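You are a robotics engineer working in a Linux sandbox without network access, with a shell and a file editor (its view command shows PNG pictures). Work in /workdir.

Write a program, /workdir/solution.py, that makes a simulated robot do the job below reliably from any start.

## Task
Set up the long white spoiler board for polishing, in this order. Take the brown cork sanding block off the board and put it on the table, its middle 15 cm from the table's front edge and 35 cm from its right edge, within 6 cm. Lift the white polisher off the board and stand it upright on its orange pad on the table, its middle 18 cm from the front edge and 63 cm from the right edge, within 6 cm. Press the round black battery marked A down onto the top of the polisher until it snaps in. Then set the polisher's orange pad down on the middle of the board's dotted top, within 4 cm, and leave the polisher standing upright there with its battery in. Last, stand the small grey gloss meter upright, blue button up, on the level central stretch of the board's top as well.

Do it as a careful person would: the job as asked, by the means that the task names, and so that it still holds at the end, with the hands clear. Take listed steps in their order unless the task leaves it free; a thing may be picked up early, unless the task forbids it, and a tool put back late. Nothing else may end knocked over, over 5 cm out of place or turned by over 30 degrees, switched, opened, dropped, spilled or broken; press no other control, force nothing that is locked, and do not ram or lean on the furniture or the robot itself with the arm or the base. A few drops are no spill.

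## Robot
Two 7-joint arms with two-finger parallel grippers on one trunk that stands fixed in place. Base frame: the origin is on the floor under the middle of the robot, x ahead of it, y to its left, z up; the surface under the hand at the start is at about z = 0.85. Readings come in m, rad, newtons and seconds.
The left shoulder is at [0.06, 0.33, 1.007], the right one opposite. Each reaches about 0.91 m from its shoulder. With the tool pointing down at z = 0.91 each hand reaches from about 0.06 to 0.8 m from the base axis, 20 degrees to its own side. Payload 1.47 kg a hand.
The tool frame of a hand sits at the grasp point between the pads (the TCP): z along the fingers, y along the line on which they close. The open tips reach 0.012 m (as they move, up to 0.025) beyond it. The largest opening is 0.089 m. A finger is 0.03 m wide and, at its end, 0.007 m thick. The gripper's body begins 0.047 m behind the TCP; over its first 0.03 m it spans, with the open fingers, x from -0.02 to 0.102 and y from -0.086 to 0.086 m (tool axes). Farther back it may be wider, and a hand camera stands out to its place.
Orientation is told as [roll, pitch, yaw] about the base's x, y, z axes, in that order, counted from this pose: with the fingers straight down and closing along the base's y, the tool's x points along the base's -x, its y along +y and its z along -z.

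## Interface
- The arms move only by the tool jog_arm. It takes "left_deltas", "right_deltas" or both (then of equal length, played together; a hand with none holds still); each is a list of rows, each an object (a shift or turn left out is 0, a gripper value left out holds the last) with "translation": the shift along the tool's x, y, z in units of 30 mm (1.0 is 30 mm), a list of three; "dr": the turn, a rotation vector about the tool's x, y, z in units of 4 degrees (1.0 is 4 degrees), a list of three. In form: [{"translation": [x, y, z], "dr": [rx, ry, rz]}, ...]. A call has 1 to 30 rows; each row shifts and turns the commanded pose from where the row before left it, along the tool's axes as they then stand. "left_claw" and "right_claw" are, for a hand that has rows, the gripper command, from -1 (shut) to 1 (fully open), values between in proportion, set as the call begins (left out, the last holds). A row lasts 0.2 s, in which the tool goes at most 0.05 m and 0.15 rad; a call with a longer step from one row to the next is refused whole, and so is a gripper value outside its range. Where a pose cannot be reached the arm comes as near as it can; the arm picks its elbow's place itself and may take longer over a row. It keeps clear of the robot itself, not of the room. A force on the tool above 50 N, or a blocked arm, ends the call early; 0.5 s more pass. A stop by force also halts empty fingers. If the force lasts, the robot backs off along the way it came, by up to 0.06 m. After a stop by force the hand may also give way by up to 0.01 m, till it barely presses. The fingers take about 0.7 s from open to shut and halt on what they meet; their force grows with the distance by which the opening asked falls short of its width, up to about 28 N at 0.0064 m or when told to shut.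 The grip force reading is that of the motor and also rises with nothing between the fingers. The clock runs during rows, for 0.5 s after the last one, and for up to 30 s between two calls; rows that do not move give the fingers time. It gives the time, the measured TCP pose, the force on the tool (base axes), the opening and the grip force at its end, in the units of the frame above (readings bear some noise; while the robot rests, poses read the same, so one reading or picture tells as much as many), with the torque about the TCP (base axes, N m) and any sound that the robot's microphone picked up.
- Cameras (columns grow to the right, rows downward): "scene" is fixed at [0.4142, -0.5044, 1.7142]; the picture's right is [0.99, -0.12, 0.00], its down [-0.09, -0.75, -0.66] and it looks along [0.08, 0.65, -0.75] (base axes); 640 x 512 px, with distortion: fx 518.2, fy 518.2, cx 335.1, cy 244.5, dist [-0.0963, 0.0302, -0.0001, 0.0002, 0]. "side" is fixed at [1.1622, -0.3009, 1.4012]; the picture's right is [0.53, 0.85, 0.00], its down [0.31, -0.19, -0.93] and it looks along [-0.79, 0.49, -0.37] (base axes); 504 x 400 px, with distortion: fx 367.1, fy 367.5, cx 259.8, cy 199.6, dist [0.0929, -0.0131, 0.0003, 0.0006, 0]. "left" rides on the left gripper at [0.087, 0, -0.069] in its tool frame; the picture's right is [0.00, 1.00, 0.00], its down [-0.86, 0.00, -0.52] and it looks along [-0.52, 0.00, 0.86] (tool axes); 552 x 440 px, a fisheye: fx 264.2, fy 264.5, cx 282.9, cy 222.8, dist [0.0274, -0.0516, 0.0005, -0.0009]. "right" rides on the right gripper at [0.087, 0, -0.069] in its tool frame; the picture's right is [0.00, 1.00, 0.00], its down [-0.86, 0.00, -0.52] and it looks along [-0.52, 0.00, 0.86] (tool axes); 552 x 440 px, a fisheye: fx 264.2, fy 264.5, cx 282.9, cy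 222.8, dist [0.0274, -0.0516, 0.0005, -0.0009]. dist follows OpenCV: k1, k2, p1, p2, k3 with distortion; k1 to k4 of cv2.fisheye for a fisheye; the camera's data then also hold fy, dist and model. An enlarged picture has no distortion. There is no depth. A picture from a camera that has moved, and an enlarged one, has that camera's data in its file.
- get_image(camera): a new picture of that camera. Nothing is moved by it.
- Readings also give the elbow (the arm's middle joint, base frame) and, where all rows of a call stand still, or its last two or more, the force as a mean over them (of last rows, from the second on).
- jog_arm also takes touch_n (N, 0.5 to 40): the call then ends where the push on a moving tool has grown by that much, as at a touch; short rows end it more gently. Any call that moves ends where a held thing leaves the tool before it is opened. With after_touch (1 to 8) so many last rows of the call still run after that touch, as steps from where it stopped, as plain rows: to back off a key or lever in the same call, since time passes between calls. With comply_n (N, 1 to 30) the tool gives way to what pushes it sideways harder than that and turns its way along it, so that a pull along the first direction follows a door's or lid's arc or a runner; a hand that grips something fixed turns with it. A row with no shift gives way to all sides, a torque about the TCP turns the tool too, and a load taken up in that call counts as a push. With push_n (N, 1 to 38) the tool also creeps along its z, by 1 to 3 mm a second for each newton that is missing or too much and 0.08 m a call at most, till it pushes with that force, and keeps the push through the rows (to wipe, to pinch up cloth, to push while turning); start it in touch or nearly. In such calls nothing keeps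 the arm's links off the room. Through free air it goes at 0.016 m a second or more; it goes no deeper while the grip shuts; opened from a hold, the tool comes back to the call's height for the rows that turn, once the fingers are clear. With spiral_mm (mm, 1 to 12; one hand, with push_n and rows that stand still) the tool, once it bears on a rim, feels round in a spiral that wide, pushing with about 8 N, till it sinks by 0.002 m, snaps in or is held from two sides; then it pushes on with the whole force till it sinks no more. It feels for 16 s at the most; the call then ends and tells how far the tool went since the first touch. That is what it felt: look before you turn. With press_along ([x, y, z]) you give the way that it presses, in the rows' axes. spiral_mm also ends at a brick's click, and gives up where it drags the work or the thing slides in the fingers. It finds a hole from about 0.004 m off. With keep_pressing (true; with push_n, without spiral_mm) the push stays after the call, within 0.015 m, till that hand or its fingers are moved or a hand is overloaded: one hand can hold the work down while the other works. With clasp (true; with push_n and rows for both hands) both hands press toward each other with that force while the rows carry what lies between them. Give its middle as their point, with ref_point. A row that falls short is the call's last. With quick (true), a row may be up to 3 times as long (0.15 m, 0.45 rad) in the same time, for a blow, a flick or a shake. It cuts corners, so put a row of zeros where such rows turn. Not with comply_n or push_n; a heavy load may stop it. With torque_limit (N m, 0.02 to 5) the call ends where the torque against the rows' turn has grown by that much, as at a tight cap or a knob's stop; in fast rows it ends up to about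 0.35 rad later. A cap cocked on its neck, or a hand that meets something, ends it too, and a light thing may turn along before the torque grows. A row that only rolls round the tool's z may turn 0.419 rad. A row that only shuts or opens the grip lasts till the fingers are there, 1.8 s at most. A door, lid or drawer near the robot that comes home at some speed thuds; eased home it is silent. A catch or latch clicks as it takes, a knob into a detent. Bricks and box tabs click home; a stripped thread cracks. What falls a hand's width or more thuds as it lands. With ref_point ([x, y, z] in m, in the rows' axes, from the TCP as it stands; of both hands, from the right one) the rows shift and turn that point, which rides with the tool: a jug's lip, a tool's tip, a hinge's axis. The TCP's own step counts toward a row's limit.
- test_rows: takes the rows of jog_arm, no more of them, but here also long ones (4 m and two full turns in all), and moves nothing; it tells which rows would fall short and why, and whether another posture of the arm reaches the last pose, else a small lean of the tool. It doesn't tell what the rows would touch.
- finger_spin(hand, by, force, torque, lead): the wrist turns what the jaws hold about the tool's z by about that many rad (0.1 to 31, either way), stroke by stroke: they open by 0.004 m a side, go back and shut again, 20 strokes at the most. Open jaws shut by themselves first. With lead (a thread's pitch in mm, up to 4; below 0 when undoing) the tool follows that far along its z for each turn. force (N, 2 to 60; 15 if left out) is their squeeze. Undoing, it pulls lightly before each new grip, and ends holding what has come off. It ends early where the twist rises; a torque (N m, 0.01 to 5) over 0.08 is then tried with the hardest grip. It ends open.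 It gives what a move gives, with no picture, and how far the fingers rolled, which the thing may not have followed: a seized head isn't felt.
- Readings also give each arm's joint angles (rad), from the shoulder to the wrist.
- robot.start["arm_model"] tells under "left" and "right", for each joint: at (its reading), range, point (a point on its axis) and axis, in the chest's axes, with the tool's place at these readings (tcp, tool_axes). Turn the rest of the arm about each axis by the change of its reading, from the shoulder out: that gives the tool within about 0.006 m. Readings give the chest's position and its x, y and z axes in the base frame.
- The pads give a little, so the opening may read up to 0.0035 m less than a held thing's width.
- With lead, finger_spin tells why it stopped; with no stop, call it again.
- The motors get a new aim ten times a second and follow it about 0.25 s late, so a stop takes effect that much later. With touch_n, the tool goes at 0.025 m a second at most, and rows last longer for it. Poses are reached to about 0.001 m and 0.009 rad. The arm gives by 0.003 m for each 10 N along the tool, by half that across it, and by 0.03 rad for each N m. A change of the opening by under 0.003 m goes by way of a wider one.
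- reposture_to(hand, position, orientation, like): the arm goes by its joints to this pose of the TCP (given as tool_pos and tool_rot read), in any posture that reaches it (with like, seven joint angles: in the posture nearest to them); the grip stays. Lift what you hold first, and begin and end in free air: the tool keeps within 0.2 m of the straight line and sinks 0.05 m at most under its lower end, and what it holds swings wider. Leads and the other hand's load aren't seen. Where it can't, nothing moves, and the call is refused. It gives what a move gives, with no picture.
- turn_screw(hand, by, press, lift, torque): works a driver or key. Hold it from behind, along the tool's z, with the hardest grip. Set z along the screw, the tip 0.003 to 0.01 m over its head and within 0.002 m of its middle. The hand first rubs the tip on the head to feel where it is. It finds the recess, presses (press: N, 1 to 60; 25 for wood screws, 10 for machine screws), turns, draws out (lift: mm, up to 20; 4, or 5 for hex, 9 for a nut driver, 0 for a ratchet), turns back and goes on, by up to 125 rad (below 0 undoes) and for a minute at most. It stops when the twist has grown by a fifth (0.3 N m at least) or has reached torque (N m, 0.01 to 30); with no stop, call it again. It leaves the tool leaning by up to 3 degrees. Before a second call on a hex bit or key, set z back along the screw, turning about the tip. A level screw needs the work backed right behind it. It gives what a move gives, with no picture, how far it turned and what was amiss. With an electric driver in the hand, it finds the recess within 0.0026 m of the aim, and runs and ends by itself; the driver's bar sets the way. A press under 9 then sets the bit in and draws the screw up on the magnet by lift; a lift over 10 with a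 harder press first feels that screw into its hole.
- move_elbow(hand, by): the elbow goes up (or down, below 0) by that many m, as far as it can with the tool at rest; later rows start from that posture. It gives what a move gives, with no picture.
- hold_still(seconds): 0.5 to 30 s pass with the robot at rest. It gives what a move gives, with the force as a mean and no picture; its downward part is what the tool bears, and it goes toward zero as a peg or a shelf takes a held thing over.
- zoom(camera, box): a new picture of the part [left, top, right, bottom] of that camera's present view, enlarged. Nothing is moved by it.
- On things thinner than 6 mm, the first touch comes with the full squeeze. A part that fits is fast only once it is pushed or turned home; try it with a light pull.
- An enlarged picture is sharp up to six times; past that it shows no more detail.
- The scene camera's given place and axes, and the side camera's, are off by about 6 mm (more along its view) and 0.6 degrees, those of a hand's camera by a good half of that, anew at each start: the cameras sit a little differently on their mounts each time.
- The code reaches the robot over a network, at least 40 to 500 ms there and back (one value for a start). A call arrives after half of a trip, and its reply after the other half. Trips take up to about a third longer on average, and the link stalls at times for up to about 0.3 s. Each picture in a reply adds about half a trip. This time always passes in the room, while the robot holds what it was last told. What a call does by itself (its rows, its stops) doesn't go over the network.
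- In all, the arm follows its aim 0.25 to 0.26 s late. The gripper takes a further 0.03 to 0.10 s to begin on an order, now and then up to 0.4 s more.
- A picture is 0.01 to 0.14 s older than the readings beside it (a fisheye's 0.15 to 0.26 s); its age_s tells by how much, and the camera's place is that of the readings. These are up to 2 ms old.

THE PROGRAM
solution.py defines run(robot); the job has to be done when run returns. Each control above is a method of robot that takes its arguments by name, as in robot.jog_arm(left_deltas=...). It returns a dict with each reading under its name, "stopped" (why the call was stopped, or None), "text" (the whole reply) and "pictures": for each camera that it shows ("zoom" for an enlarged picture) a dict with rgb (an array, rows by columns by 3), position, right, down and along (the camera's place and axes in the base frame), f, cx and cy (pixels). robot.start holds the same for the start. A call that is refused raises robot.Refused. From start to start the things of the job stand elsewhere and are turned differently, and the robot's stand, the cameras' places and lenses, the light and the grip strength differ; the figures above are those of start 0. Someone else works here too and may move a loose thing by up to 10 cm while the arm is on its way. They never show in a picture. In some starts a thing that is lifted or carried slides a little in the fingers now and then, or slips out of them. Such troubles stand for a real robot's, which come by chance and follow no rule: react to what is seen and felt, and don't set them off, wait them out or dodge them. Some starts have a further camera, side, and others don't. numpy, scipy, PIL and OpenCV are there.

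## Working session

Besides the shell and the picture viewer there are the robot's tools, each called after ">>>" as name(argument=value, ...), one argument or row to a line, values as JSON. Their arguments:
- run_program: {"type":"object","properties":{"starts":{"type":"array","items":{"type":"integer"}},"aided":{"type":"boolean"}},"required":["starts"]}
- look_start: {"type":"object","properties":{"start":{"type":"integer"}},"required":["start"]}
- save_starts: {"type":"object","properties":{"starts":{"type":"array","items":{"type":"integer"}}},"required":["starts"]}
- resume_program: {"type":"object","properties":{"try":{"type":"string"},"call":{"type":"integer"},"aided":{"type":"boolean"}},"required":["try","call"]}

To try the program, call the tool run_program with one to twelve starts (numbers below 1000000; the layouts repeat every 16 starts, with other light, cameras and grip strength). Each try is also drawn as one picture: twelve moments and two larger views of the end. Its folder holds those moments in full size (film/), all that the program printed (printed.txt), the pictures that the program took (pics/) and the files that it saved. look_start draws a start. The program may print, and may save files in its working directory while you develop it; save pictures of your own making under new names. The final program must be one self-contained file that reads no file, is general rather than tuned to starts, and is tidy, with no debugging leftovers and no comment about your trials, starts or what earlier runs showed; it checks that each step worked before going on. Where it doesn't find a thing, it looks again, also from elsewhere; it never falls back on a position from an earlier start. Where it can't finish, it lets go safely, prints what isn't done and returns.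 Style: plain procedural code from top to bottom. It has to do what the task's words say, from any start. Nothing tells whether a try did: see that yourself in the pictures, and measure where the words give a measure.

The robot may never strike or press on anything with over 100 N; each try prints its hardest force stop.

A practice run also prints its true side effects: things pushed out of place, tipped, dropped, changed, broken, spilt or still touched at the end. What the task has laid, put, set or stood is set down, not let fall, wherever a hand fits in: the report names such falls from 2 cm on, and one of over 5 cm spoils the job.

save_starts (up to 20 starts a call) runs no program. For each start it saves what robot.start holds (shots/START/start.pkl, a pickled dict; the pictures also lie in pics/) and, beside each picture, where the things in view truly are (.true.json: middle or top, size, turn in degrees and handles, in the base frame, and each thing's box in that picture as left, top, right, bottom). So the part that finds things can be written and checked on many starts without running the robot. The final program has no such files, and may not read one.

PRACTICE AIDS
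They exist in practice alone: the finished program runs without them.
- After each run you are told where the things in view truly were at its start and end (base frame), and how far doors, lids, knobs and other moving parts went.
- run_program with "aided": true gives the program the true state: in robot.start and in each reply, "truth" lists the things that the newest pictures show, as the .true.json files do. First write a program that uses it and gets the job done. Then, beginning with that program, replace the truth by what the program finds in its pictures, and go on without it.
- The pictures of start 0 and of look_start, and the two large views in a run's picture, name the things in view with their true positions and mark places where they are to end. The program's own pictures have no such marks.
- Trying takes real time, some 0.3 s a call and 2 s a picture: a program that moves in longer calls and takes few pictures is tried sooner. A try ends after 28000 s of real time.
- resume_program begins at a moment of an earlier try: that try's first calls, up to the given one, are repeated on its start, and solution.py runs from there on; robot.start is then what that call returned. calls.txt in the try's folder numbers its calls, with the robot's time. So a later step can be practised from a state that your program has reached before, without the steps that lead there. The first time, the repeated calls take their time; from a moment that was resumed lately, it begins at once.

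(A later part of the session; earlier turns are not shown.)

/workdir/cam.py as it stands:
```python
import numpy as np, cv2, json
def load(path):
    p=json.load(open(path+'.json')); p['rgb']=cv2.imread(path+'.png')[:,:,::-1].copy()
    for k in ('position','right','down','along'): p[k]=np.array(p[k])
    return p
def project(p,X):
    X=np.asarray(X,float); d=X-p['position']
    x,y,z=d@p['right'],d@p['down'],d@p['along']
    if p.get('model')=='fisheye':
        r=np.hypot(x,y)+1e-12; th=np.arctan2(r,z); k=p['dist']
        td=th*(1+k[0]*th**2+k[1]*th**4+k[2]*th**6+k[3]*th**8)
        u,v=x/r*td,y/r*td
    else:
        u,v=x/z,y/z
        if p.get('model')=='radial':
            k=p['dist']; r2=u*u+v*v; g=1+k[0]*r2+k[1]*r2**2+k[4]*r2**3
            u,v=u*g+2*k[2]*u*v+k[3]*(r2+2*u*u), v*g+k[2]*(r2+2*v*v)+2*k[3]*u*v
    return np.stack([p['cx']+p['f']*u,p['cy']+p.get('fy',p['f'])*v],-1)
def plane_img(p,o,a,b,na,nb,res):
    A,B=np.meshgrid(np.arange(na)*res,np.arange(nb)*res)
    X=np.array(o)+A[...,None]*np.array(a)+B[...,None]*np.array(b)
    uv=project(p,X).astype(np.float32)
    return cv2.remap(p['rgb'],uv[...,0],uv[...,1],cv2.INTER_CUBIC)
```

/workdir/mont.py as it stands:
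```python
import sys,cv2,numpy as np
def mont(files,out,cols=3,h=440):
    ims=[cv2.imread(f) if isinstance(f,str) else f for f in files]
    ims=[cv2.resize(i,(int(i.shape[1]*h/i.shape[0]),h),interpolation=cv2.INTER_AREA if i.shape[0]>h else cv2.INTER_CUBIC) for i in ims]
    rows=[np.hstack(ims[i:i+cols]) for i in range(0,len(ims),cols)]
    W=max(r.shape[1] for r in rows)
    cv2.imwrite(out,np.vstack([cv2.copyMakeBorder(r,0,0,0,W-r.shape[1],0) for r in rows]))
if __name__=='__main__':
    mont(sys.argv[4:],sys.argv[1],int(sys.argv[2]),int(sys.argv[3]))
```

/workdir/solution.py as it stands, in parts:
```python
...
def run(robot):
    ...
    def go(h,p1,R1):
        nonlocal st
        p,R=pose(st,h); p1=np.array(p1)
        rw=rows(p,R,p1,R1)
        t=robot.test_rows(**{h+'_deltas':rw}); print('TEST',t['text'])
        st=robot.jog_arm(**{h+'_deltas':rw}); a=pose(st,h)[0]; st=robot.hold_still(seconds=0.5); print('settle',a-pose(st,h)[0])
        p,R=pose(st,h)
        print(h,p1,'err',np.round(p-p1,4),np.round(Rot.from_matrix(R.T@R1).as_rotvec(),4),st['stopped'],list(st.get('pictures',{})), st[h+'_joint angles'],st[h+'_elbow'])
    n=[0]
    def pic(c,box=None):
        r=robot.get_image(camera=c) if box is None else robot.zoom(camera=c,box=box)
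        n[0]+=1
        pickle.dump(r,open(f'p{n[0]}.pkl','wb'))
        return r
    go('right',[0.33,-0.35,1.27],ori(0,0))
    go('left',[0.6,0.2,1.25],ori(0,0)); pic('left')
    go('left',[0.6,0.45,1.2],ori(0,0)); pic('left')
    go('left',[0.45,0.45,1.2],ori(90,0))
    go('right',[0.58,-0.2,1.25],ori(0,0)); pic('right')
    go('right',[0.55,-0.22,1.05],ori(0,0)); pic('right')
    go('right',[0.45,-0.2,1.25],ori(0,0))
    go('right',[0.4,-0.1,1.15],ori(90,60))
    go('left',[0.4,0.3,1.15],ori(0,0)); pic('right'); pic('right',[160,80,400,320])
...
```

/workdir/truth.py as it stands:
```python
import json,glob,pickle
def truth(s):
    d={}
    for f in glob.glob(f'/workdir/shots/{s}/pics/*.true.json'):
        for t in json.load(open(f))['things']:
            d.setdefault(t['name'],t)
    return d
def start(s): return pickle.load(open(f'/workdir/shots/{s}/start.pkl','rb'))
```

>>> run_program(
  starts=[0],
  aided=true,
)

```text
start 0: the program ran to its end; ended at 53 s after 45 calls; force stops 0; side effects: none; picture: runs/003_start0/film.png
truly, at the start (base frame, m): sanding block middle [0.665, 0.26, 0.975], turned -49.0 degrees; front table strip top [0.39, 0.43, 0.85], turned -90.0 degrees; rotary polisher middle [0.68, 0.011, 1.077], turned -121.0 degrees; spoiler top top [0.705, 0.19, 0.96], turned -90.0 degrees; gloss meter middle [0.465, -0.032, 0.883], turned -18.0 degrees; read button middle [0.492, -0.041, 0.919], slid to -0.0 (shut 0.0, open 0.003); battery pack middle [0.42, 0.27, 0.865], turned -90.0 degrees; polisher switch middle [0.71, -0.016, 1.078], slid to -0.0 (shut 0.0, open 0.01); speed dial middle [0.715, 0.009, 1.078], turned to 50.0 degrees (shut 0.0, open 100.0)
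truly, at the end (base frame, m): sanding block middle [0.665, 0.26, 0.975], turned -49.0 degrees; front table strip top [0.39, 0.43, 0.85], turned -90.0 degrees; rotary polisher middle [0.68, 0.011, 1.077], turned -121.0 degrees; spoiler top top [0.705, 0.19, 0.96], turned -90.0 degrees; gloss meter middle [0.465, -0.032, 0.883], turned -18.0 degrees; read button middle [0.492, -0.041, 0.919], slid to -0.0 (shut 0.0, open 0.003); battery pack middle [0.42, 0.27, 0.865], turned -90.0 degrees; polisher switch middle [0.71, -0.016, 1.078], slid to -0.0 (shut 0.0, open 0.01); speed dial middle [0.715, 0.009, 1.078], turned to 50.0 degrees (shut 0.0, open 100.0); yellow backing plate middle [0.676, 0.004, 0.985], turned to 0.0 degrees (shut 0.0, open 360.0); orange polishing pad middle [0.676, 0.004, 0.97], turned -90.0 degrees
truly, parts that move: read button slides from 0 (shut) to 3 (open) mm: -0 at the start, -0 to -0 on the way, -0 at the end; polisher switch slides from 0 (shut) to 10 (open) mm: -0 at the start, -0 to -0 on the way, -0 at the end; speed dial turns from 0 (shut) to 100 (open) degrees: 50 at the start, 50 to 50 on the way, 50 at the end; yellow backing plate turns from 0 (shut) to 360 (open) degrees: 0 at the start, 0 to 0 on the way, 0 at the end
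: [0.4, 0.2998, 1.1497]
left_tool_rot: [-0.003, 0.003, 1.569]
left_contact_force: [0.7, -0.8, 1.2]
left_mean force: [-0.06, -0.07, 0.04]
left_wrist_torque: [0.0, -0.01, 0.01]
left_grip_width: 0.0443
left_gripper_force: 0.0
left_joint angles: [-1.67, 0.808, 2.365, 1.88, -0.555, 1.852, -0.871]
left_elbow: [0.077, 0.5207, 1.2384]
right_tool_pos: [0.4039, -0.1117, 1.1811]
right_tool_rot: [0.08, -0.965, 1.358]
right_contact_force: [-0.8, -0.5, -0.1]
right_mean force: [0.12, -0.06, -0.02]
right_wrist_torque: [-0.01, -0.02, 0.01]
right_grip_width: 0.0888
right_gripper_force: 0.0
right_joint angles: [2.421, -1.92, -0.529, 2.197, -1.211, 1.635, -3.061]
right_elbow: [0.2939, -0.5031, 0.9496]
left joints allow a turn about the tool's z of: [2.793, -4.363]
chest position: [-0.0001, -0.0, 1.0069]
chest axes: [[1.0, 0.0, 0.0], [0.0, 1.0, 0.0], [0.0, 0.0, 1.0]]
hardest press of base, trunk or arm so far: 59 N
stops so far: 1
t: 51.6
left_tool_pos: [0.4, 0.2998, 1.1497]
left_tool_rot: [-0.003, 0.003, 1.569]
left_contact_force: [-0.8, 0.2, 0.3]
left_mean force: [-0.05, -0.1, -0.24]
left_wrist_torque: [0.0, 0.0, 0.01]
left_grip_width: 0.0
left_gripper_force: 22.6
left_joint angles: [-1.67, 0.808, 2.365, 1.88, -0.555, 1.852, -0.871]
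left_elbow: [0.077, 0.5207, 1.2384]
right_tool_pos: [0.4039, -0.1117, 1.1811]
right_tool_rot: [0.08, -0.965, 1.358]
right_contact_force: [-0.7, 0.0, -0.3]
right_mean force: [0.02, 0.07, 0.01]
right_wrist_torque: [0.0, -0.01, 0.03]
right_grip_width: 0.0888
right_gripper_force: 0.1
right_joint angles: [2.421, -1.92, -0.529, 2.197, -1.211, 1.635, -3.061]
right_elbow: [0.2939, -0.5031, 0.9496]
left joints allow a turn about the tool's z of: [2.793, -4.363]
chest position: [-0.0001, -0.0, 1.0069]
chest axes: [[1.0, 0.0, 0.0], [0.0, 1.0, 0.0], [0.0, 0.0, 1.0]]
hardest press of base, trunk or arm so far: 59 N
stops so far: 1
left hand would fall short: row 1 (row 1: the arm is stretched; short by 0.345 m and 0.0 rad; no clear posture reaches the last pose from here)
left hand would fall short: row 1 (row 1: joint 3 at its end (1 is at the shoulder); short by 0.286 m and 0.0 rad; another posture of the arm reaches the last pose)
left hand would fall short: row 1 (row 1: the arm would meet the robot's body; short by 0.001 m and 2.618 rad; another posture of the arm reaches the last pose)
left hand would fall short: row 2 (row 2: joint 3, 7 at its end (1 is at the shoulder); short by 0.002 m and 1.082 rad; another posture of the arm reaches the last pose)
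```

```bash
cd /workdir; grep -v "^right_\|^left_\|^chest" runs/003_start0/printed.txt | cut -c1-300 | head -50; cd runs/003_start0/pics; ls *.png; python3 /workdir/mont.py /workdir/pics/a.png 4 440 $(ls *.png | grep -v ^000)
```

```text
TEST every row is in reach
settle [0.e+00 1.e-04 0.e+00]
right [ 0.33 -0.35  1.27] err [0.0013 0.0008 0.0005] [0. 0. 0.] None [] [0.59, -0.489, -0.356, 1.534, -0.187, 2.061, -2.958] [-0.006, -0.3989, 1.2868]
TEST left hand would fall short: row 6, 7 (row 6: the arm is stretched; short by 0.024 m and 0.0 rad; no clear posture reaches the last pose from here; it does with the tool turned by [0.0, -0.524, 0.0] rad about the base axes)
settle [1.e-04 1.e-04 2.e-04]
left [0.6  0.2  1.25] err [-0.063  -0.0047  0.0044] [-0.004 -0.    -0.002] None [] [0.456, 0.564, -0.665, 0.384, 0.44, 2.246, -2.986] [0.2443, 0.2772, 1.2316]
TEST left hand would fall short: row 7 (row 7: joint 7 at its end (1 is at the shoulder); short by 0.009 m and 0.0 rad; another posture of the arm reaches the last pose)
settle [-0.0002  0.0004 -0.0002]
left [0.6  0.45 1.2 ] err [-0.0014 -0.009   0.0014] [0.005 0.003 0.   ] None [] [-0.515, 0.813, 1.614, 0.438, -1.229, 2.257, -3.081] [0.2703, 0.3888, 1.2091]
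TEST every row is in reach
settle [-0.0002 -0.0004  0.0003]
left [0.45 0.45 1.2 ] err [-0.0004 -0.0004  0.0001] [ 0.004   0.001  -0.0038] None [] [-1.592, 0.771, 2.147, 1.45, -0.721, 2.056, -1.246] [0.0972, 0.513, 1.238]
TEST right hand would fall short: row 8 (row 8: the arm is stretched; short by 0.036 m and 0.0 rad; no clear posture reaches the last pose from here; it does with the tool turned by [0.367, -0.367, 0.0] rad about the base axes)
settle [ 0.0007  0.     -0.0005]
right [ 0.58 -0.2   1.25] err [-0.0324 -0.0208  0.0007] [0. 0. 0.] None [] [0.307, 0.59, -0.384, 0.316, 0.272, 2.253, -2.985] [0.2609, -0.288, 1.225]
TEST every row is in reach
settle [0. 0. 0.]
right [ 0.55 -0.22  1.05] err [ 0.0004  0.0014 -0.0003] [0. 0. 0.] None [] [0.675, 0.089, -0.476, 1.709, 0.042, 1.353, -2.95] [0.1338, -0.3051, 1.2951]
TEST every row is in reach
settle [-0.0003  0.0002  0.    ]
right [ 0.45 -0.2   1.25] err [-0.0008 -0.0001 -0.0025] [0. 0. 0.] None [] [0.716, -0.044, -0.375, 1.253, -0.017, 1.929, -2.805] [0.1004, -0.3222, 1.304]
TEST right hand would fall short: row 15 (row 15: joint 2, 7 at its end (1 is at the shoulder); short by 0.009 m and 0.122 rad; another posture of the arm reaches the last pose)
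settle [0. 0. 0.]
right [ 0.4  -0.1   1.15] err [ 0.0039 -0.0117  0.0311] [-0.0999 -0.0772 -0.117 ] None [] [2.423, -1.92, -0.529, 2.197, -1.211, 1.635, -3.061] [0.2939, -0.5031, 0.9496]
TEST every row is in reach
settle [-1.e-04 -4.e-04  1.e-04]
left [0.4  0.3  1.15] err [0.0001 0.     0.0001] [ 0.005 -0.002 -0.001] None [] [-1.29, 1.087, 2.384, 1.826, -0.784, 2.105, -2.173] [0.1599, 0.552, 1.175]
TEST every row is in reach
settle [ 1.e-04 -2.e-04  2.e-04]
left [0.4  0.3  1.15] err [ 0.     -0.0002 -0.0003] [-0.003  -0.003  -0.0018] None [] [-1.67, 0.808, 2.365, 1.88, -0.555, 1.852, -0.871] [0.077, 0.5207, 1.2384]
t: 49.2
left joints allow a turn about the tool's z of: [2.793, -4.363]
hardest press of base, trunk or arm so far: 59 N
stops so far: 1
t: 51.6
left joints allow a turn about the tool's z of: [2.793, -4.363]
hardest press of base, trunk or arm so far: 59 N
stops so far: 1
left hand would fall short: row 1 (row 1: the arm is stretched; short by 0.345 m and 0.0 rad; no clear posture reaches the last pose from here)
left hand would fall short: row 1 (row 1: joint 3 at its end (1 is at the shoulder); short by 0.286 m and 0.0 rad; another posture of the arm reaches the last pose)
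left hand would fall short: row 1 (row 1: the arm would meet the robot's body; short by 0.001 m and 2.618 rad; another posture of the arm reaches the last pose)
left hand would fall short: row 2 (row 2: joint 3, 7 at its end (1 is at the shoulder); short by 0.002 m and 1.082 rad; another posture of the arm reaches the last pose)
000_left.png
000_right.png
000_scene.png
000_side.png
008_left.png
013_left.png
021_right.png
026_right.png
038_right.png
039_zoom.png
044_zoom.png
047_zoom.png
049_zoom.png
```

View /workdir/pics/a.png

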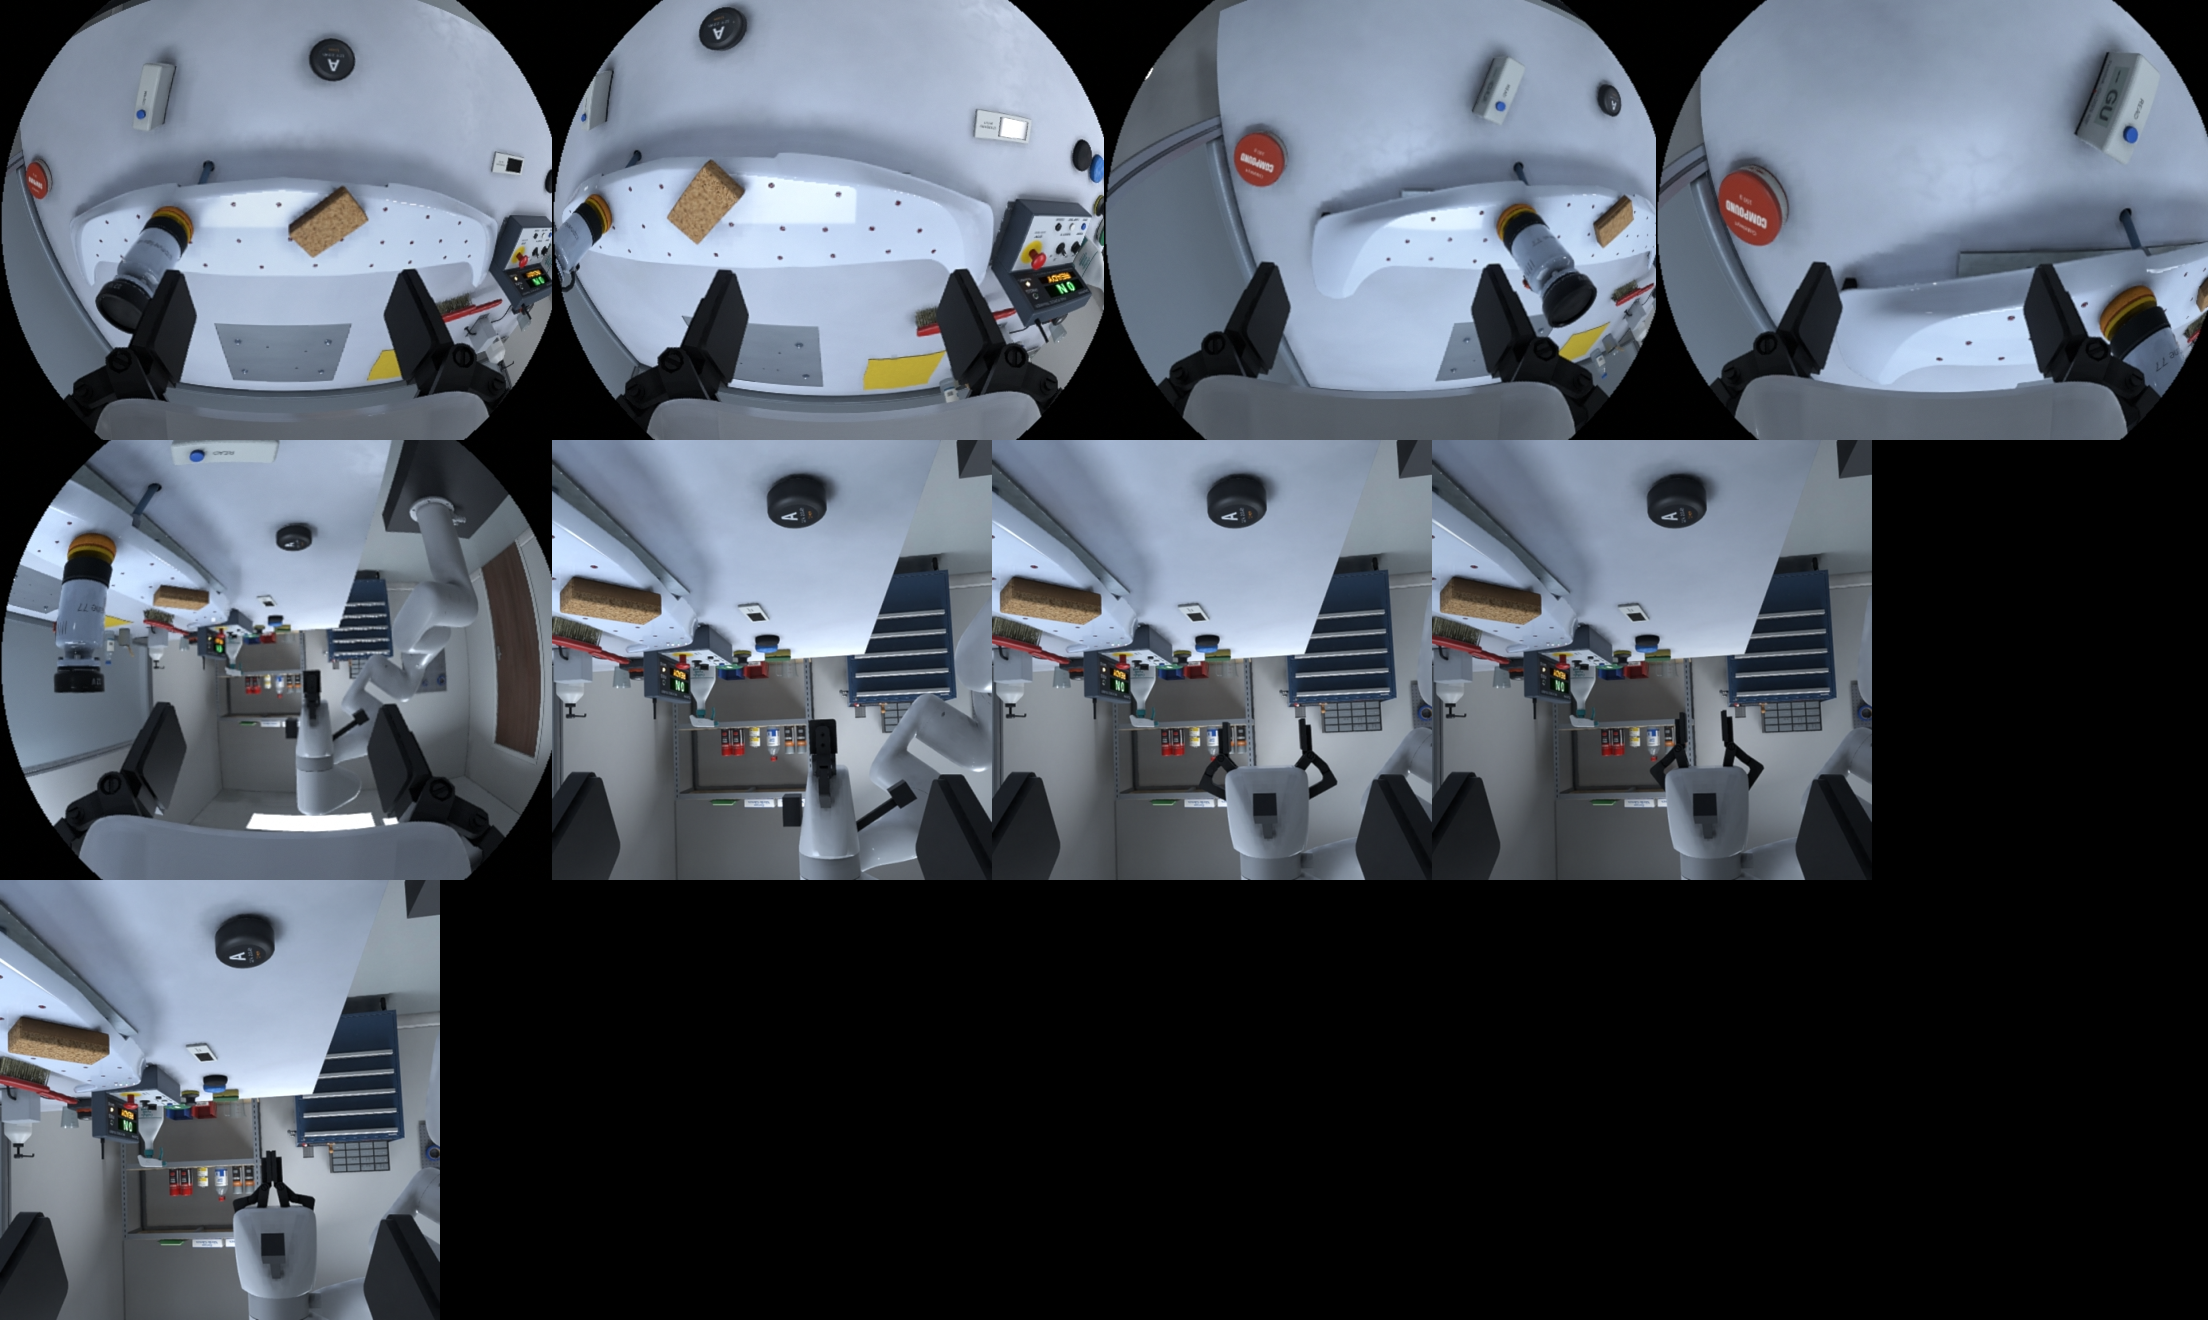

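```bash
cd /workdir; python3 -c "
from cam import *
out=[]
for f in ['039_zoom','044_zoom','047_zoom','049_zoom']:
    p=load('runs/003_start0/pics/'+f)
    res=0.0007
    im=plane_img(p,[0.4-0.14,0.3,1.15+0.30],[1,0,0],[0,0,-1],400,500,res)
    im=(255*(im/255.)**0.6).astype(np.uint8)[:,:,::-1].copy()
    for k in range(0,18):
        y=int(k*0.02/res); cv2.line(im,(0,y),(400,y),(0,0,255),1) if k%5==0 else cv2.line(im,(0,y),(10,y),(0,0,255),1); cv2.putText(im,'%.2f'%(0.3-k*.02),(12,y+4),0,0.35,(0,0,255))
    for k in range(-2,3): x=int(200+k*0.05/res); cv2.line(im,(x,0),(x,500),(0,255,0),1)
    out.append(im)
top=np.hstack(out)
res=0.001
o=[]
for f in ['003_start0/pics/008_left','003_start0/pics/021_right']:
    p=load('runs/'+f)
    im=plane_img(p,[0.9,0.19+0.8,0.96],[0,-1,0],[-1,0,0],1600,380,res)[:,:,::-1].copy()
    for k in range(17): cv2.line(im,(k*100,0),(k*100,20),(0,0,255),1); cv2.putText(im,'%.1f'%(0.8-k*.1),(k*100+3,30),0,0.4,(0,0,255))
    for k in range(-3,4): y=195-k*50; cv2.line(im,(0,y),(30,y),(0,0,255),1); cv2.putText(im,'%.2f'%(k*.05),(33,y),0,0.4,(0,0,255))
    cv2.rectangle(im,(800-260,195-62),(800+260,195+62),(0,255,0),1); cv2.drawMarker(im,(800,195),(0,255,0))
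    o.append(im)
cv2.imwrite('pics/a.png',np.vstack([top]+o))
"
cat > kin.py <<'E'
import numpy as np
from scipy.spatial.transform import Rotation as Rot
from truth import start
R0=np.diag([-1.,1,-1])
def ori(yaw=0,tilt=0,spin=0):
    return Rot.from_euler('ZYZ',[yaw,-tilt,spin],degrees=True).as_matrix()@R0
ST=start(0)
def rotm(a,t):
    K=np.array([[0,-a[2],a[1]],[a[2],0,-a[0]],[-a[1],a[0],0]]); return np.eye(3)+np.sin(t)*K+(1-np.cos(t))*K@K
def fk(h,q):
    m=ST['arm_model'][h]; R=np.eye(3); t=np.array(ST['chest position']); P=[];A=[]
    for i in range(7):
        p=np.array(m['point'][i]); a=np.array(m['axis'][i]); a=a/np.linalg.norm(a)
        P.append(R@p+t); A.append(R@a)
        Ri=rotm(a,q[i]-m['at'][i]); t=t+R@(p-Ri@p); R=R@Ri
    return R@np.array(m['tcp'])+t, R@np.array(m['tool_axes']).T, np.array(P), np.array(A)
def jac(p,P,A): return np.vstack([np.cross(A,p-P).T,A.T])
def track(h,q,p1,R1,n=30):
    q=np.array(q,float); p0,Ra,_,_=fk(h,q); rv=Rot.from_matrix(Ra.T@R1).as_rotvec()
    for s in np.linspace(0,1,n+1)[1:]:
        for it in range(3):
            p,R,P,A=fk(h,q)
            e=np.r_[p0+s*(np.array(p1)-p0)-p,Rot.from_matrix(Ra@Rot.from_rotvec(rv*s).as_matrix()@R.T).as_rotvec()]
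            J=jac(p,P,A); q+=J.T@np.linalg.solve(J@J.T+1e-5*np.eye(6),e)
    return q
E
python3 -c "
from kin import *
np.set_printoptions(precision=3,suppress=True,linewidth=150)
q=ST['left_joint angles']
for p,R,qq in [([0.42,0.27,1.0],ori(),[1.031, -0.524, -0.73, 2.3, -0.354, 1.271, -2.66]),([0.45,0.15,1.27],ori(),[1.047, 0.14, -0.737, 0.993, 0.103, 2.042, -2.78]),([0.6,0.05,1.25],ori(-15,30),[1.148, 0.215, -0.764, 1.211, 0.061, 1.262, -2.967]),([0.66,0.02,1.22],ori(-15,45),[1.159, 0.237, -0.744, 1.449, -0.002, 0.738, -2.916]),([0.55,0.05,1.22],ori(-15,75),[1.114, -0.36, -0.506, 2.142, -1.662, 0.407, -1.546]),([0.55,0.05,1.1],ori(-15,85),[1.197, -0.239, -0.574, 2.358, -2.484, 0.648, -0.656])]:
    print(track('left',q,p,R),np.array(qq),fk('left',qq)[0]); q=qq
print(fk('left',q)[2])
"
```

```text
[ 1.04  -0.527 -0.733  2.301 -0.361  1.268 -2.651] [ 1.031 -0.524 -0.73   2.3   -0.354  1.271 -2.66 ] [0.419 0.271 1.   ]
[ 1.084  0.141 -0.785  0.993  0.112  2.046 -2.786] [ 1.047  0.14  -0.737  0.993  0.103  2.042 -2.78 ] [0.451 0.149 1.269]
[ 1.093  0.203 -0.69   1.22   0.039  1.247 -2.959] [ 1.148  0.215 -0.764  1.211  0.061  1.262 -2.967] [0.598 0.051 1.251]
[ 1.179  0.237 -0.77   1.449  0.005  0.748 -2.915] [ 1.159  0.237 -0.744  1.449 -0.002  0.738 -2.916] [0.661 0.017 1.22 ]
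[ 1.11  -0.35  -0.508  2.136 -1.668  0.397 -1.541] [ 1.114 -0.36  -0.506  2.142 -1.662  0.407 -1.546] [0.548 0.051 1.221]
[ 1.196 -0.249 -0.57   2.359 -2.47   0.65  -0.673] [ 1.197 -0.239 -0.574  2.358 -2.484  0.648 -0.656] [0.551 0.049 1.096]
[[0.06  0.33  1.007]
 [0.06  0.33  1.007]
 [0.035 0.395 1.292]
 [0.077 0.365 1.302]
 [0.331 0.157 1.178]
 [0.331 0.157 1.178]
 [0.407 0.089 1.11 ]]
```

View /workdir/pics/a.png

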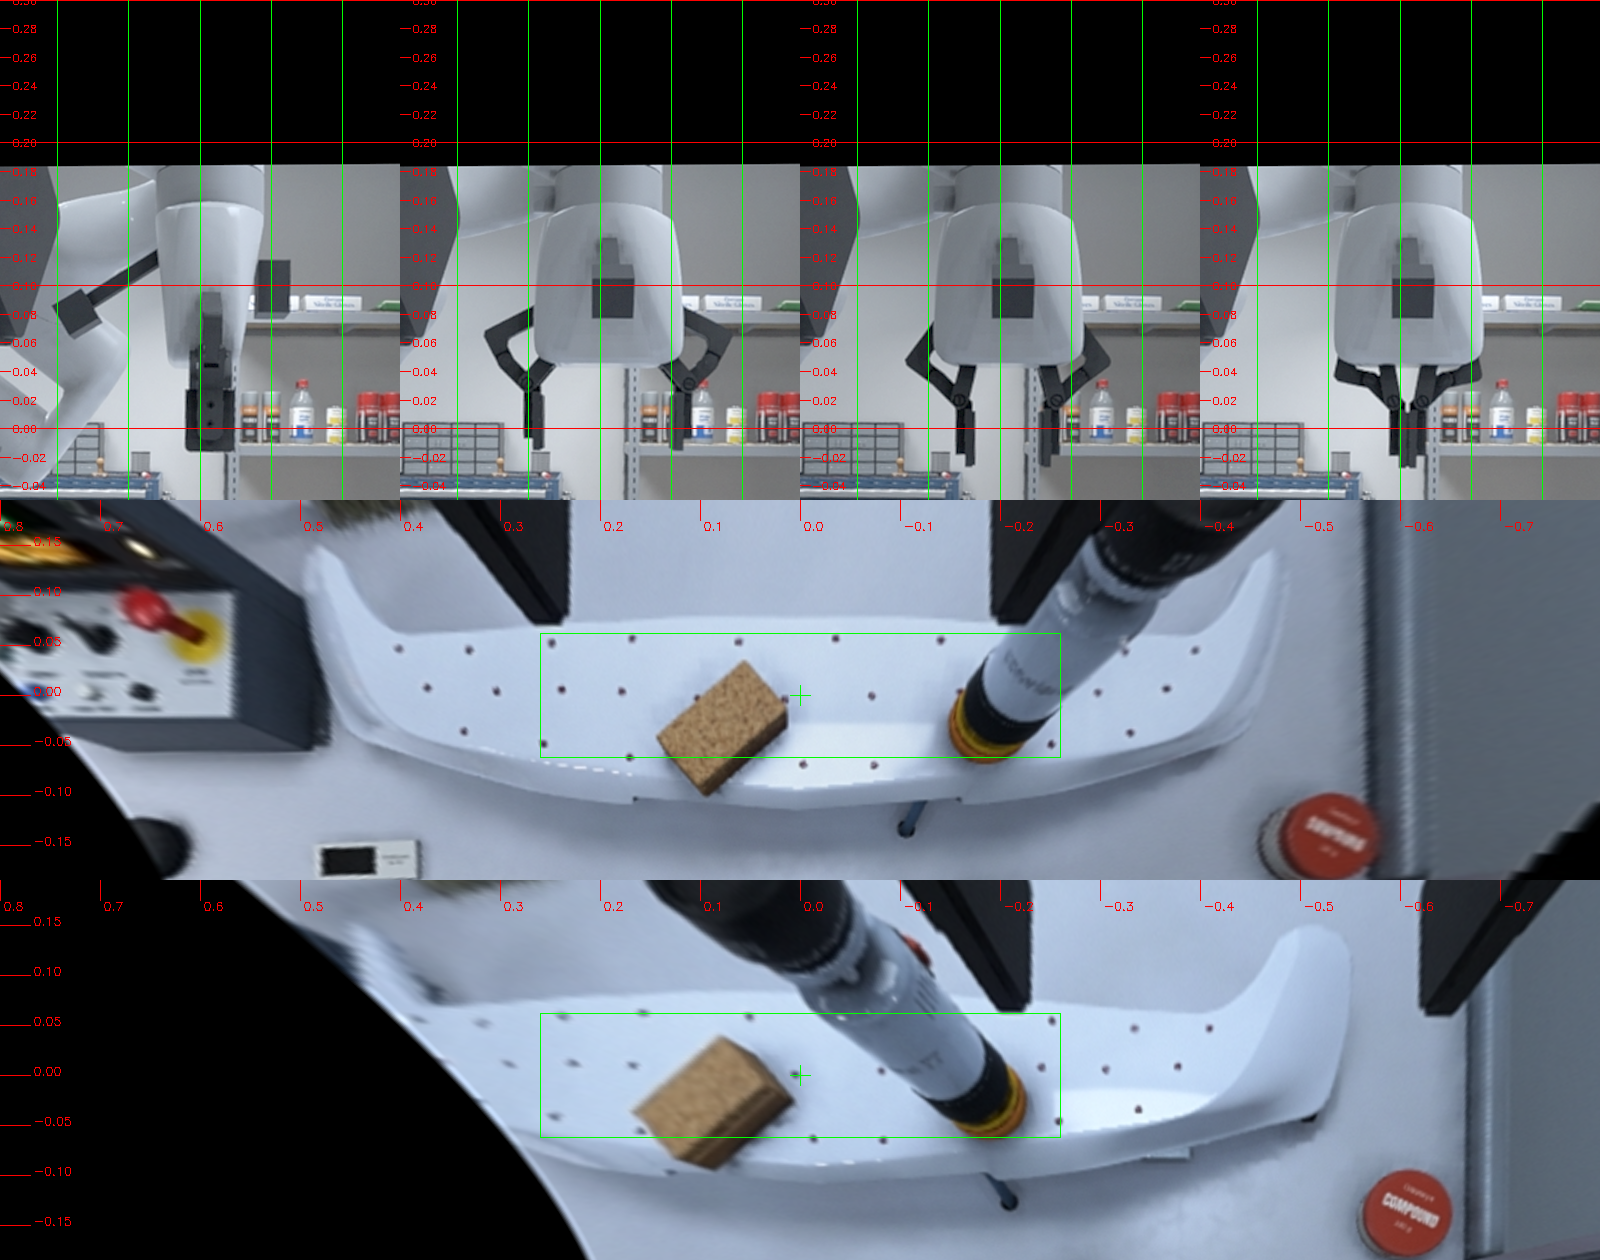

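```bash
cd /workdir; python3 - <<'E'
import sys
s=open('solution.py').read()
i=s.index("    go('right',[0.33,-0.35,1.27]")
s=s[:i]
s+='''    T={t['name']:t for t in robot.start['truth']}
    m=np.array(T['gloss meter']['centre']); b=np.array(T['spoiler top']['top'])
    go('right',[m[0]-0.1,m[1],1.2],ori(-20,0)); pic('right')
    go('right',[m[0]+0.0,m[1],1.08],ori(-20,0)); pic('right'); pic('right',[150,30,410,290])
    go('right',[m[0]-0.05,m[1]-0.05,1.05],ori(-90,0)); pic('right')
    go('right',[m[0]-0.0,m[1]+0.03,1.05],ori(-90,0)); pic('right')
    go('right',[0.45,-0.2,1.2],ori(-45,0))
    go('right',[0.5,-0.2,1.05],ori(-10,30)); pic('right')
    go('right',[0.35,-0.35,1.27],ori(-20,0))
    st=robot.reposture_to(hand='left',position=[0.45,0.15,1.27],orientation=[0,-1.3,-0.26],like=[1.197, -0.239, -0.574, 2.358, -2.484, 0.648, -0.656]); print(st['text'])
    go('left',[0.40,0.08,1.05],ori(-15,75)); pic('left')
    go('left',[0.39,0.13,0.98],ori(-15,75)); pic('left')
    go('left',[0.31,0.15,1.0],ori(-15,75)); pic('left');pic('scene')
    print(st['text'])
'''
open('solution.py','w').write(s)
E
```

```text
(no output)
```

>>> run_program(
  starts=[6],
  aided=true,
)

```text
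start 6: the program ran to its end; ended at 52 s after 41 calls; force stops 0; side effects: none; picture: runs/004_start6/film.png
truly, at the start (base frame, m): sanding block middle [0.706, 0.368, 0.975], turned -39.0 degrees; front table strip top [0.39, 0.48, 0.85], turned -90.0 degrees; rotary polisher middle [0.68, 0.061, 1.077], turned -121.0 degrees; spoiler top top [0.705, 0.24, 0.96], turned -90.0 degrees; gloss meter middle [0.634, -0.168, 0.883], turned -80.0 degrees; battery pack middle [0.42, 0.32, 0.865], turned -90.0 degrees
truly, at the end (base frame, m): sanding block middle [0.706, 0.368, 0.975], turned -39.0 degrees; front table strip top [0.39, 0.48, 0.85], turned -90.0 degrees; rotary polisher middle [0.68, 0.061, 1.077], turned -121.0 degrees; spoiler top top [0.705, 0.24, 0.96], turned -90.0 degrees; gloss meter middle [0.634, -0.168, 0.883], turned -80.0 degrees; battery pack middle [0.42, 0.32, 0.865], turned -90.0 degrees; yellow backing plate middle [0.676, 0.054, 0.985], turned to 0.0 degrees (shut 0.0, open 360.0); orange polishing pad middle [0.677, 0.054, 0.97], turned -90.0 degrees; polisher switch middle [0.711, 0.034, 1.078], slid to -0.0 (shut 0.0, open 0.01)
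truly, parts that move: yellow backing plate turns from 0 (shut) to 360 (open) degrees: 0 at the start, 0 to 0 on the way, 0 at the end; polisher switch slides from 0 (shut) to 10 (open) mm: -0 at the start, -0 to -0 on the way, -0 at the end; read button slides from 0 (shut) to 3 (open) mm: -0 at the start, -0 to -0 on the way, -0 at the end
82, 1.504, -0.18, 2.035, -2.635] [0.0042, -0.3922, 1.2958]
t: 38.4
left_tool_pos: [0.45, 0.1505, 1.2703]
left_tool_rot: [0.005, -1.304, -0.267]
left_contact_force: [0.0, -0.4, 0.2]
left_wrist_torque: [0.0, 0.02, 0.01]
left_grip_width: 0.0888
left_gripper_force: 0.0
left_joint angles: [-0.206, -0.663, 0.349, 2.018, -2.608, -0.471, -0.326]
left_elbow: [-0.0772, 0.2788, 1.2684]
right_tool_pos: [0.3498, -0.3492, 1.2701]
right_tool_rot: [0.004, -0.007, -0.344]
right_contact_force: [-0.7, 0.3, 0.0]
right_wrist_torque: [-0.03, 0.0, -0.01]
right_grip_width: 0.0891
right_gripper_force: 0.1
right_joint angles: [0.593, -0.44, -0.382, 1.504, -0.18, 2.035, -2.635]
right_elbow: [0.0042, -0.3922, 1.2958]
chest position: [0.0002, -0.0, 1.007]
chest axes: [[1.0, 0.0, 0.0], [0.0, 1.0, 0.0], [0.0, 0.0, 1.0]]
TEST every row is in reach
settle [-8.e-04  2.e-04 -1.e-04]
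left [0.4  0.08 1.05] err [-0.0004 -0.0007  0.0009] [-0.     -0.005  -0.0014] None [] [-0.091, -0.855, 0.745, 2.628, -2.436, 0.037, -0.14] [-0.1312, 0.2775, 1.229]
TEST every row is in reach
settle [-1.e-04  0.e+00 -1.e-04]
left [0.39 0.13 0.98] err [-0.0007  0.0007 -0.0007] [0.0015 0.     0.0023] None [] [0.077, -0.815, 0.67, 2.885, -2.581, 0.283, -0.002] [-0.1283, 0.3121, 1.2388]
TEST left hand would fall short: row 3 (row 3: the arm would meet the robot's body; short by 0.026 m and 0.0 rad; no clear posture reaches the last pose from here; it does with the tool turned by [0.0, 0.192, -0.175] rad about the base axes)
settle [ 0.      0.0002 -0.0003]
left [0.31 0.15 1.  ] err [ 0.027  -0.0067 -0.0076] [0.0015 0.     0.0023] None [] [0.271, -1.159, 0.457, 3.061, -2.149, 0.089, -0.534] [-0.1867, 0.372, 1.1688]
t: 50.2
left_tool_pos: [0.337, 0.1433, 0.9924]
left_tool_rot: [-0.007, -1.309, -0.253]
left_contact_force: [-0.7, 0.1, -0.3]
left_mean force: [-0.17, 0.08, 0.04]
left_wrist_torque: [0.0, 0.01, 0.02]
left_grip_width: 0.0888
left_gripper_force: 0.1
left_joint angles: [0.271, -1.159, 0.457, 3.061, -2.149, 0.089, -0.534]
left_elbow: [-0.1867, 0.372, 1.1688]
right_tool_pos: [0.3498, -0.3491, 1.2701]
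right_tool_rot: [0.004, -0.007, -0.344]
right_contact_force: [0.4, -0.8, -0.5]
right_mean force: [0.26, -0.11, -0.05]
right_wrist_torque: [0.02, 0.01, 0.02]
right_grip_width: 0.0891
right_gripper_force: 0.1
right_joint angles: [0.593, -0.44, -0.382, 1.504, -0.18, 2.037, -2.635]
right_elbow: [0.0042, -0.3922, 1.2958]
chest position: [0.0002, -0.0, 1.007]
chest axes: [[1.0, 0.0, 0.0], [0.0, 1.0, 0.0], [0.0, 0.0, 1.0]]
```

```bash
cd /workdir; grep -v "^right_\|^left_\|^chest" runs/004_start6/printed.txt | cut -c1-200 | head -22; cd runs/004_start6/pics; python3 /workdir/mont.py /workdir/pics/a.png 3 440 $(ls *.png | grep -v ^000 | head -8) $(ls *scene.png | tail -1)
```

```text
TEST every row is in reach
settle [0.0002 0.     0.0003]
right [ 0.534 -0.168  1.2  ] err [-0.0015  0.0013  0.0005] [ 0.      0.     -0.0039] None [] [0.456, 0.218, -0.157, 1.087, 0.035, 1.838, -2.478] [0.1647, -0.2904, 1.2808]
TEST every row is in reach
settle [0.     0.     0.0004]
right [ 0.634 -0.168  1.08 ] err [ 0.0027  0.0026 -0.0001] [0.     0.003  0.0051] None [] [0.374, 0.483, -0.148, 1.072, 0.066, 1.587, -2.553] [0.233, -0.272, 1.2407]
TEST every row is in reach
settle [1.e-04 0.e+00 1.e-04]
right [ 0.584 -0.218  1.05 ] err [-0.001  -0.0027 -0.0003] [-0.      0.002  -0.0002] None [] [0.457, 0.199, -0.284, 1.567, 0.054, 1.384, -1.403] [0.1641, -0.2946, 1.2833]
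TEST every row is in reach
settle [ 1.e-04 -1.e-04  0.e+00]
right [ 0.634 -0.138  1.05 ] err [-0.0003 -0.0007  0.0005] [-0.      0.002  -0.0002] None [] [0.524, 0.496, -0.304, 1.155, 0.141, 1.511, -1.325] [0.2256, -0.2483, 1.242]
TEST every row is in reach
settle [-3.e-04 -1.e-04  1.e-04]
right [ 0.45 -0.2   1.2 ] err [ 0.0003 -0.0017 -0.0011] [ 0.005  -0.005   0.0004] None [] [0.562, -0.138, -0.218, 1.513, -0.023, 1.761, -2.014] [0.0753, -0.3332, 1.3039]
TEST every row is in reach
settle [-1.e-04  1.e-04  0.e+00]
right [ 0.5  -0.2   1.05] err [-0.0001  0.001   0.0008] [-0.0047 -0.0056 -0.0047] None [] [0.62, -0.387, -0.204, 2.335, -0.508, 0.806, -2.264] [0.0146, -0.3735, 1.2975]
TEST every row is in reach
settle [-1.e-04  4.e-04 -1.e-04]
right [ 0.35 -0.35  1.27] err [-0.0001  0.0009  0.0001] [0.002  0.007  0.0051] None [] [0.593, -0.44, -0.382, 1.504, -0.18, 2.035, -2.635] [0.0042, -0.3922, 1.2958]
t: 38.4
```

View /workdir/pics/a.png

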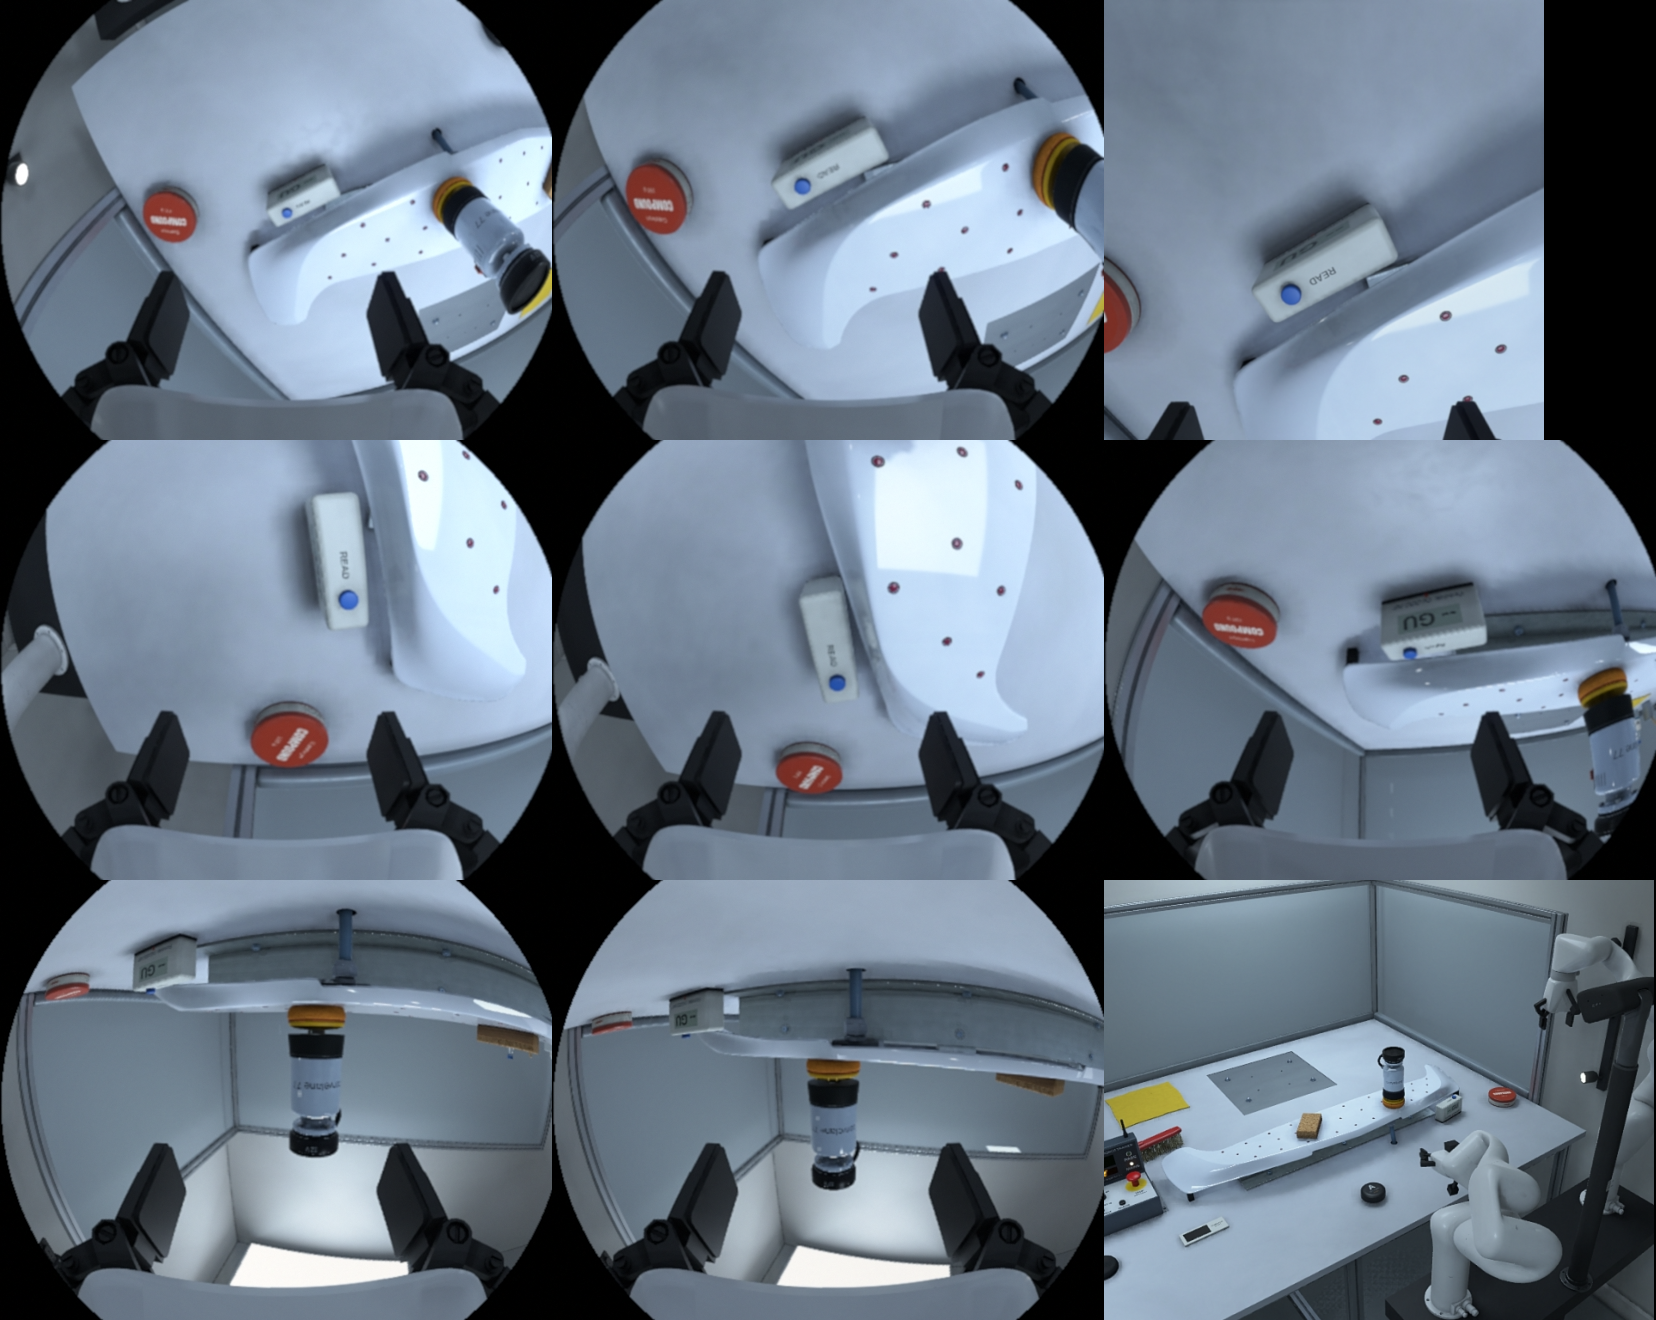

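```bash
cd /workdir; ls runs/004_start6/pics/*.png | tr '\n' ' '; python3 -c "
from cam import *
import glob
fs=sorted(glob.glob('runs/004_start6/pics/0*_right.png'))[1:]
ps=[load(f[:-4]) for f in fs]
for p in ps: print(p['position'])
res=0.0008
rows=[]
for z in (0.905,0.935):
  o=[]
  for p in [ps[0],ps[2],ps[3]]:
    im=plane_img(p,[0.705+0.08,0.24-0.12,z],[0,-1,0],[-1,0,0],625,280,res)[:,:,::-1].copy()
    for k in range(2,7): x=int((k*.1-.12)/res); cv2.line(im,(x,0),(x,280),(0,0,255),1); cv2.putText(im,'%.1f'%(-k*.1),(x+3,12),0,0.4,(0,0,255))
    for k in range(0,7): y=int((0.08+k*.02)/res); cv2.line(im,(0,y),(625,y),(0,200,0),1); cv2.putText(im,'%.2f'%(-k*.02),(3,y),0,0.4,(0,0,255))
    o.append(im)
  rows.append(np.vstack(o))
cv2.imwrite('pics/a.png',np.hstack(rows))
"
```

```text
runs/004_start6/pics/000_left.png runs/004_start6/pics/000_right.png runs/004_start6/pics/000_scene.png runs/004_start6/pics/000_side.png runs/004_start6/pics/004_right.png runs/004_start6/pics/009_right.png runs/004_start6/pics/010_zoom.png runs/004_start6/pics/015_right.png runs/004_start6/pics/020_right.png runs/004_start6/pics/028_right.png runs/004_start6/pics/038_left.png runs/004_start6/pics/042_left.png runs/004_start6/pics/047_left.png runs/004_start6/pics/048_scene.png [ 0.4513 -0.1373  1.2692]
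[ 0.5549 -0.1363  1.1484]
[ 0.5828 -0.1346  1.1187]
[ 0.6339 -0.0524  1.1188]
[ 0.3923 -0.1798  1.0674]
```

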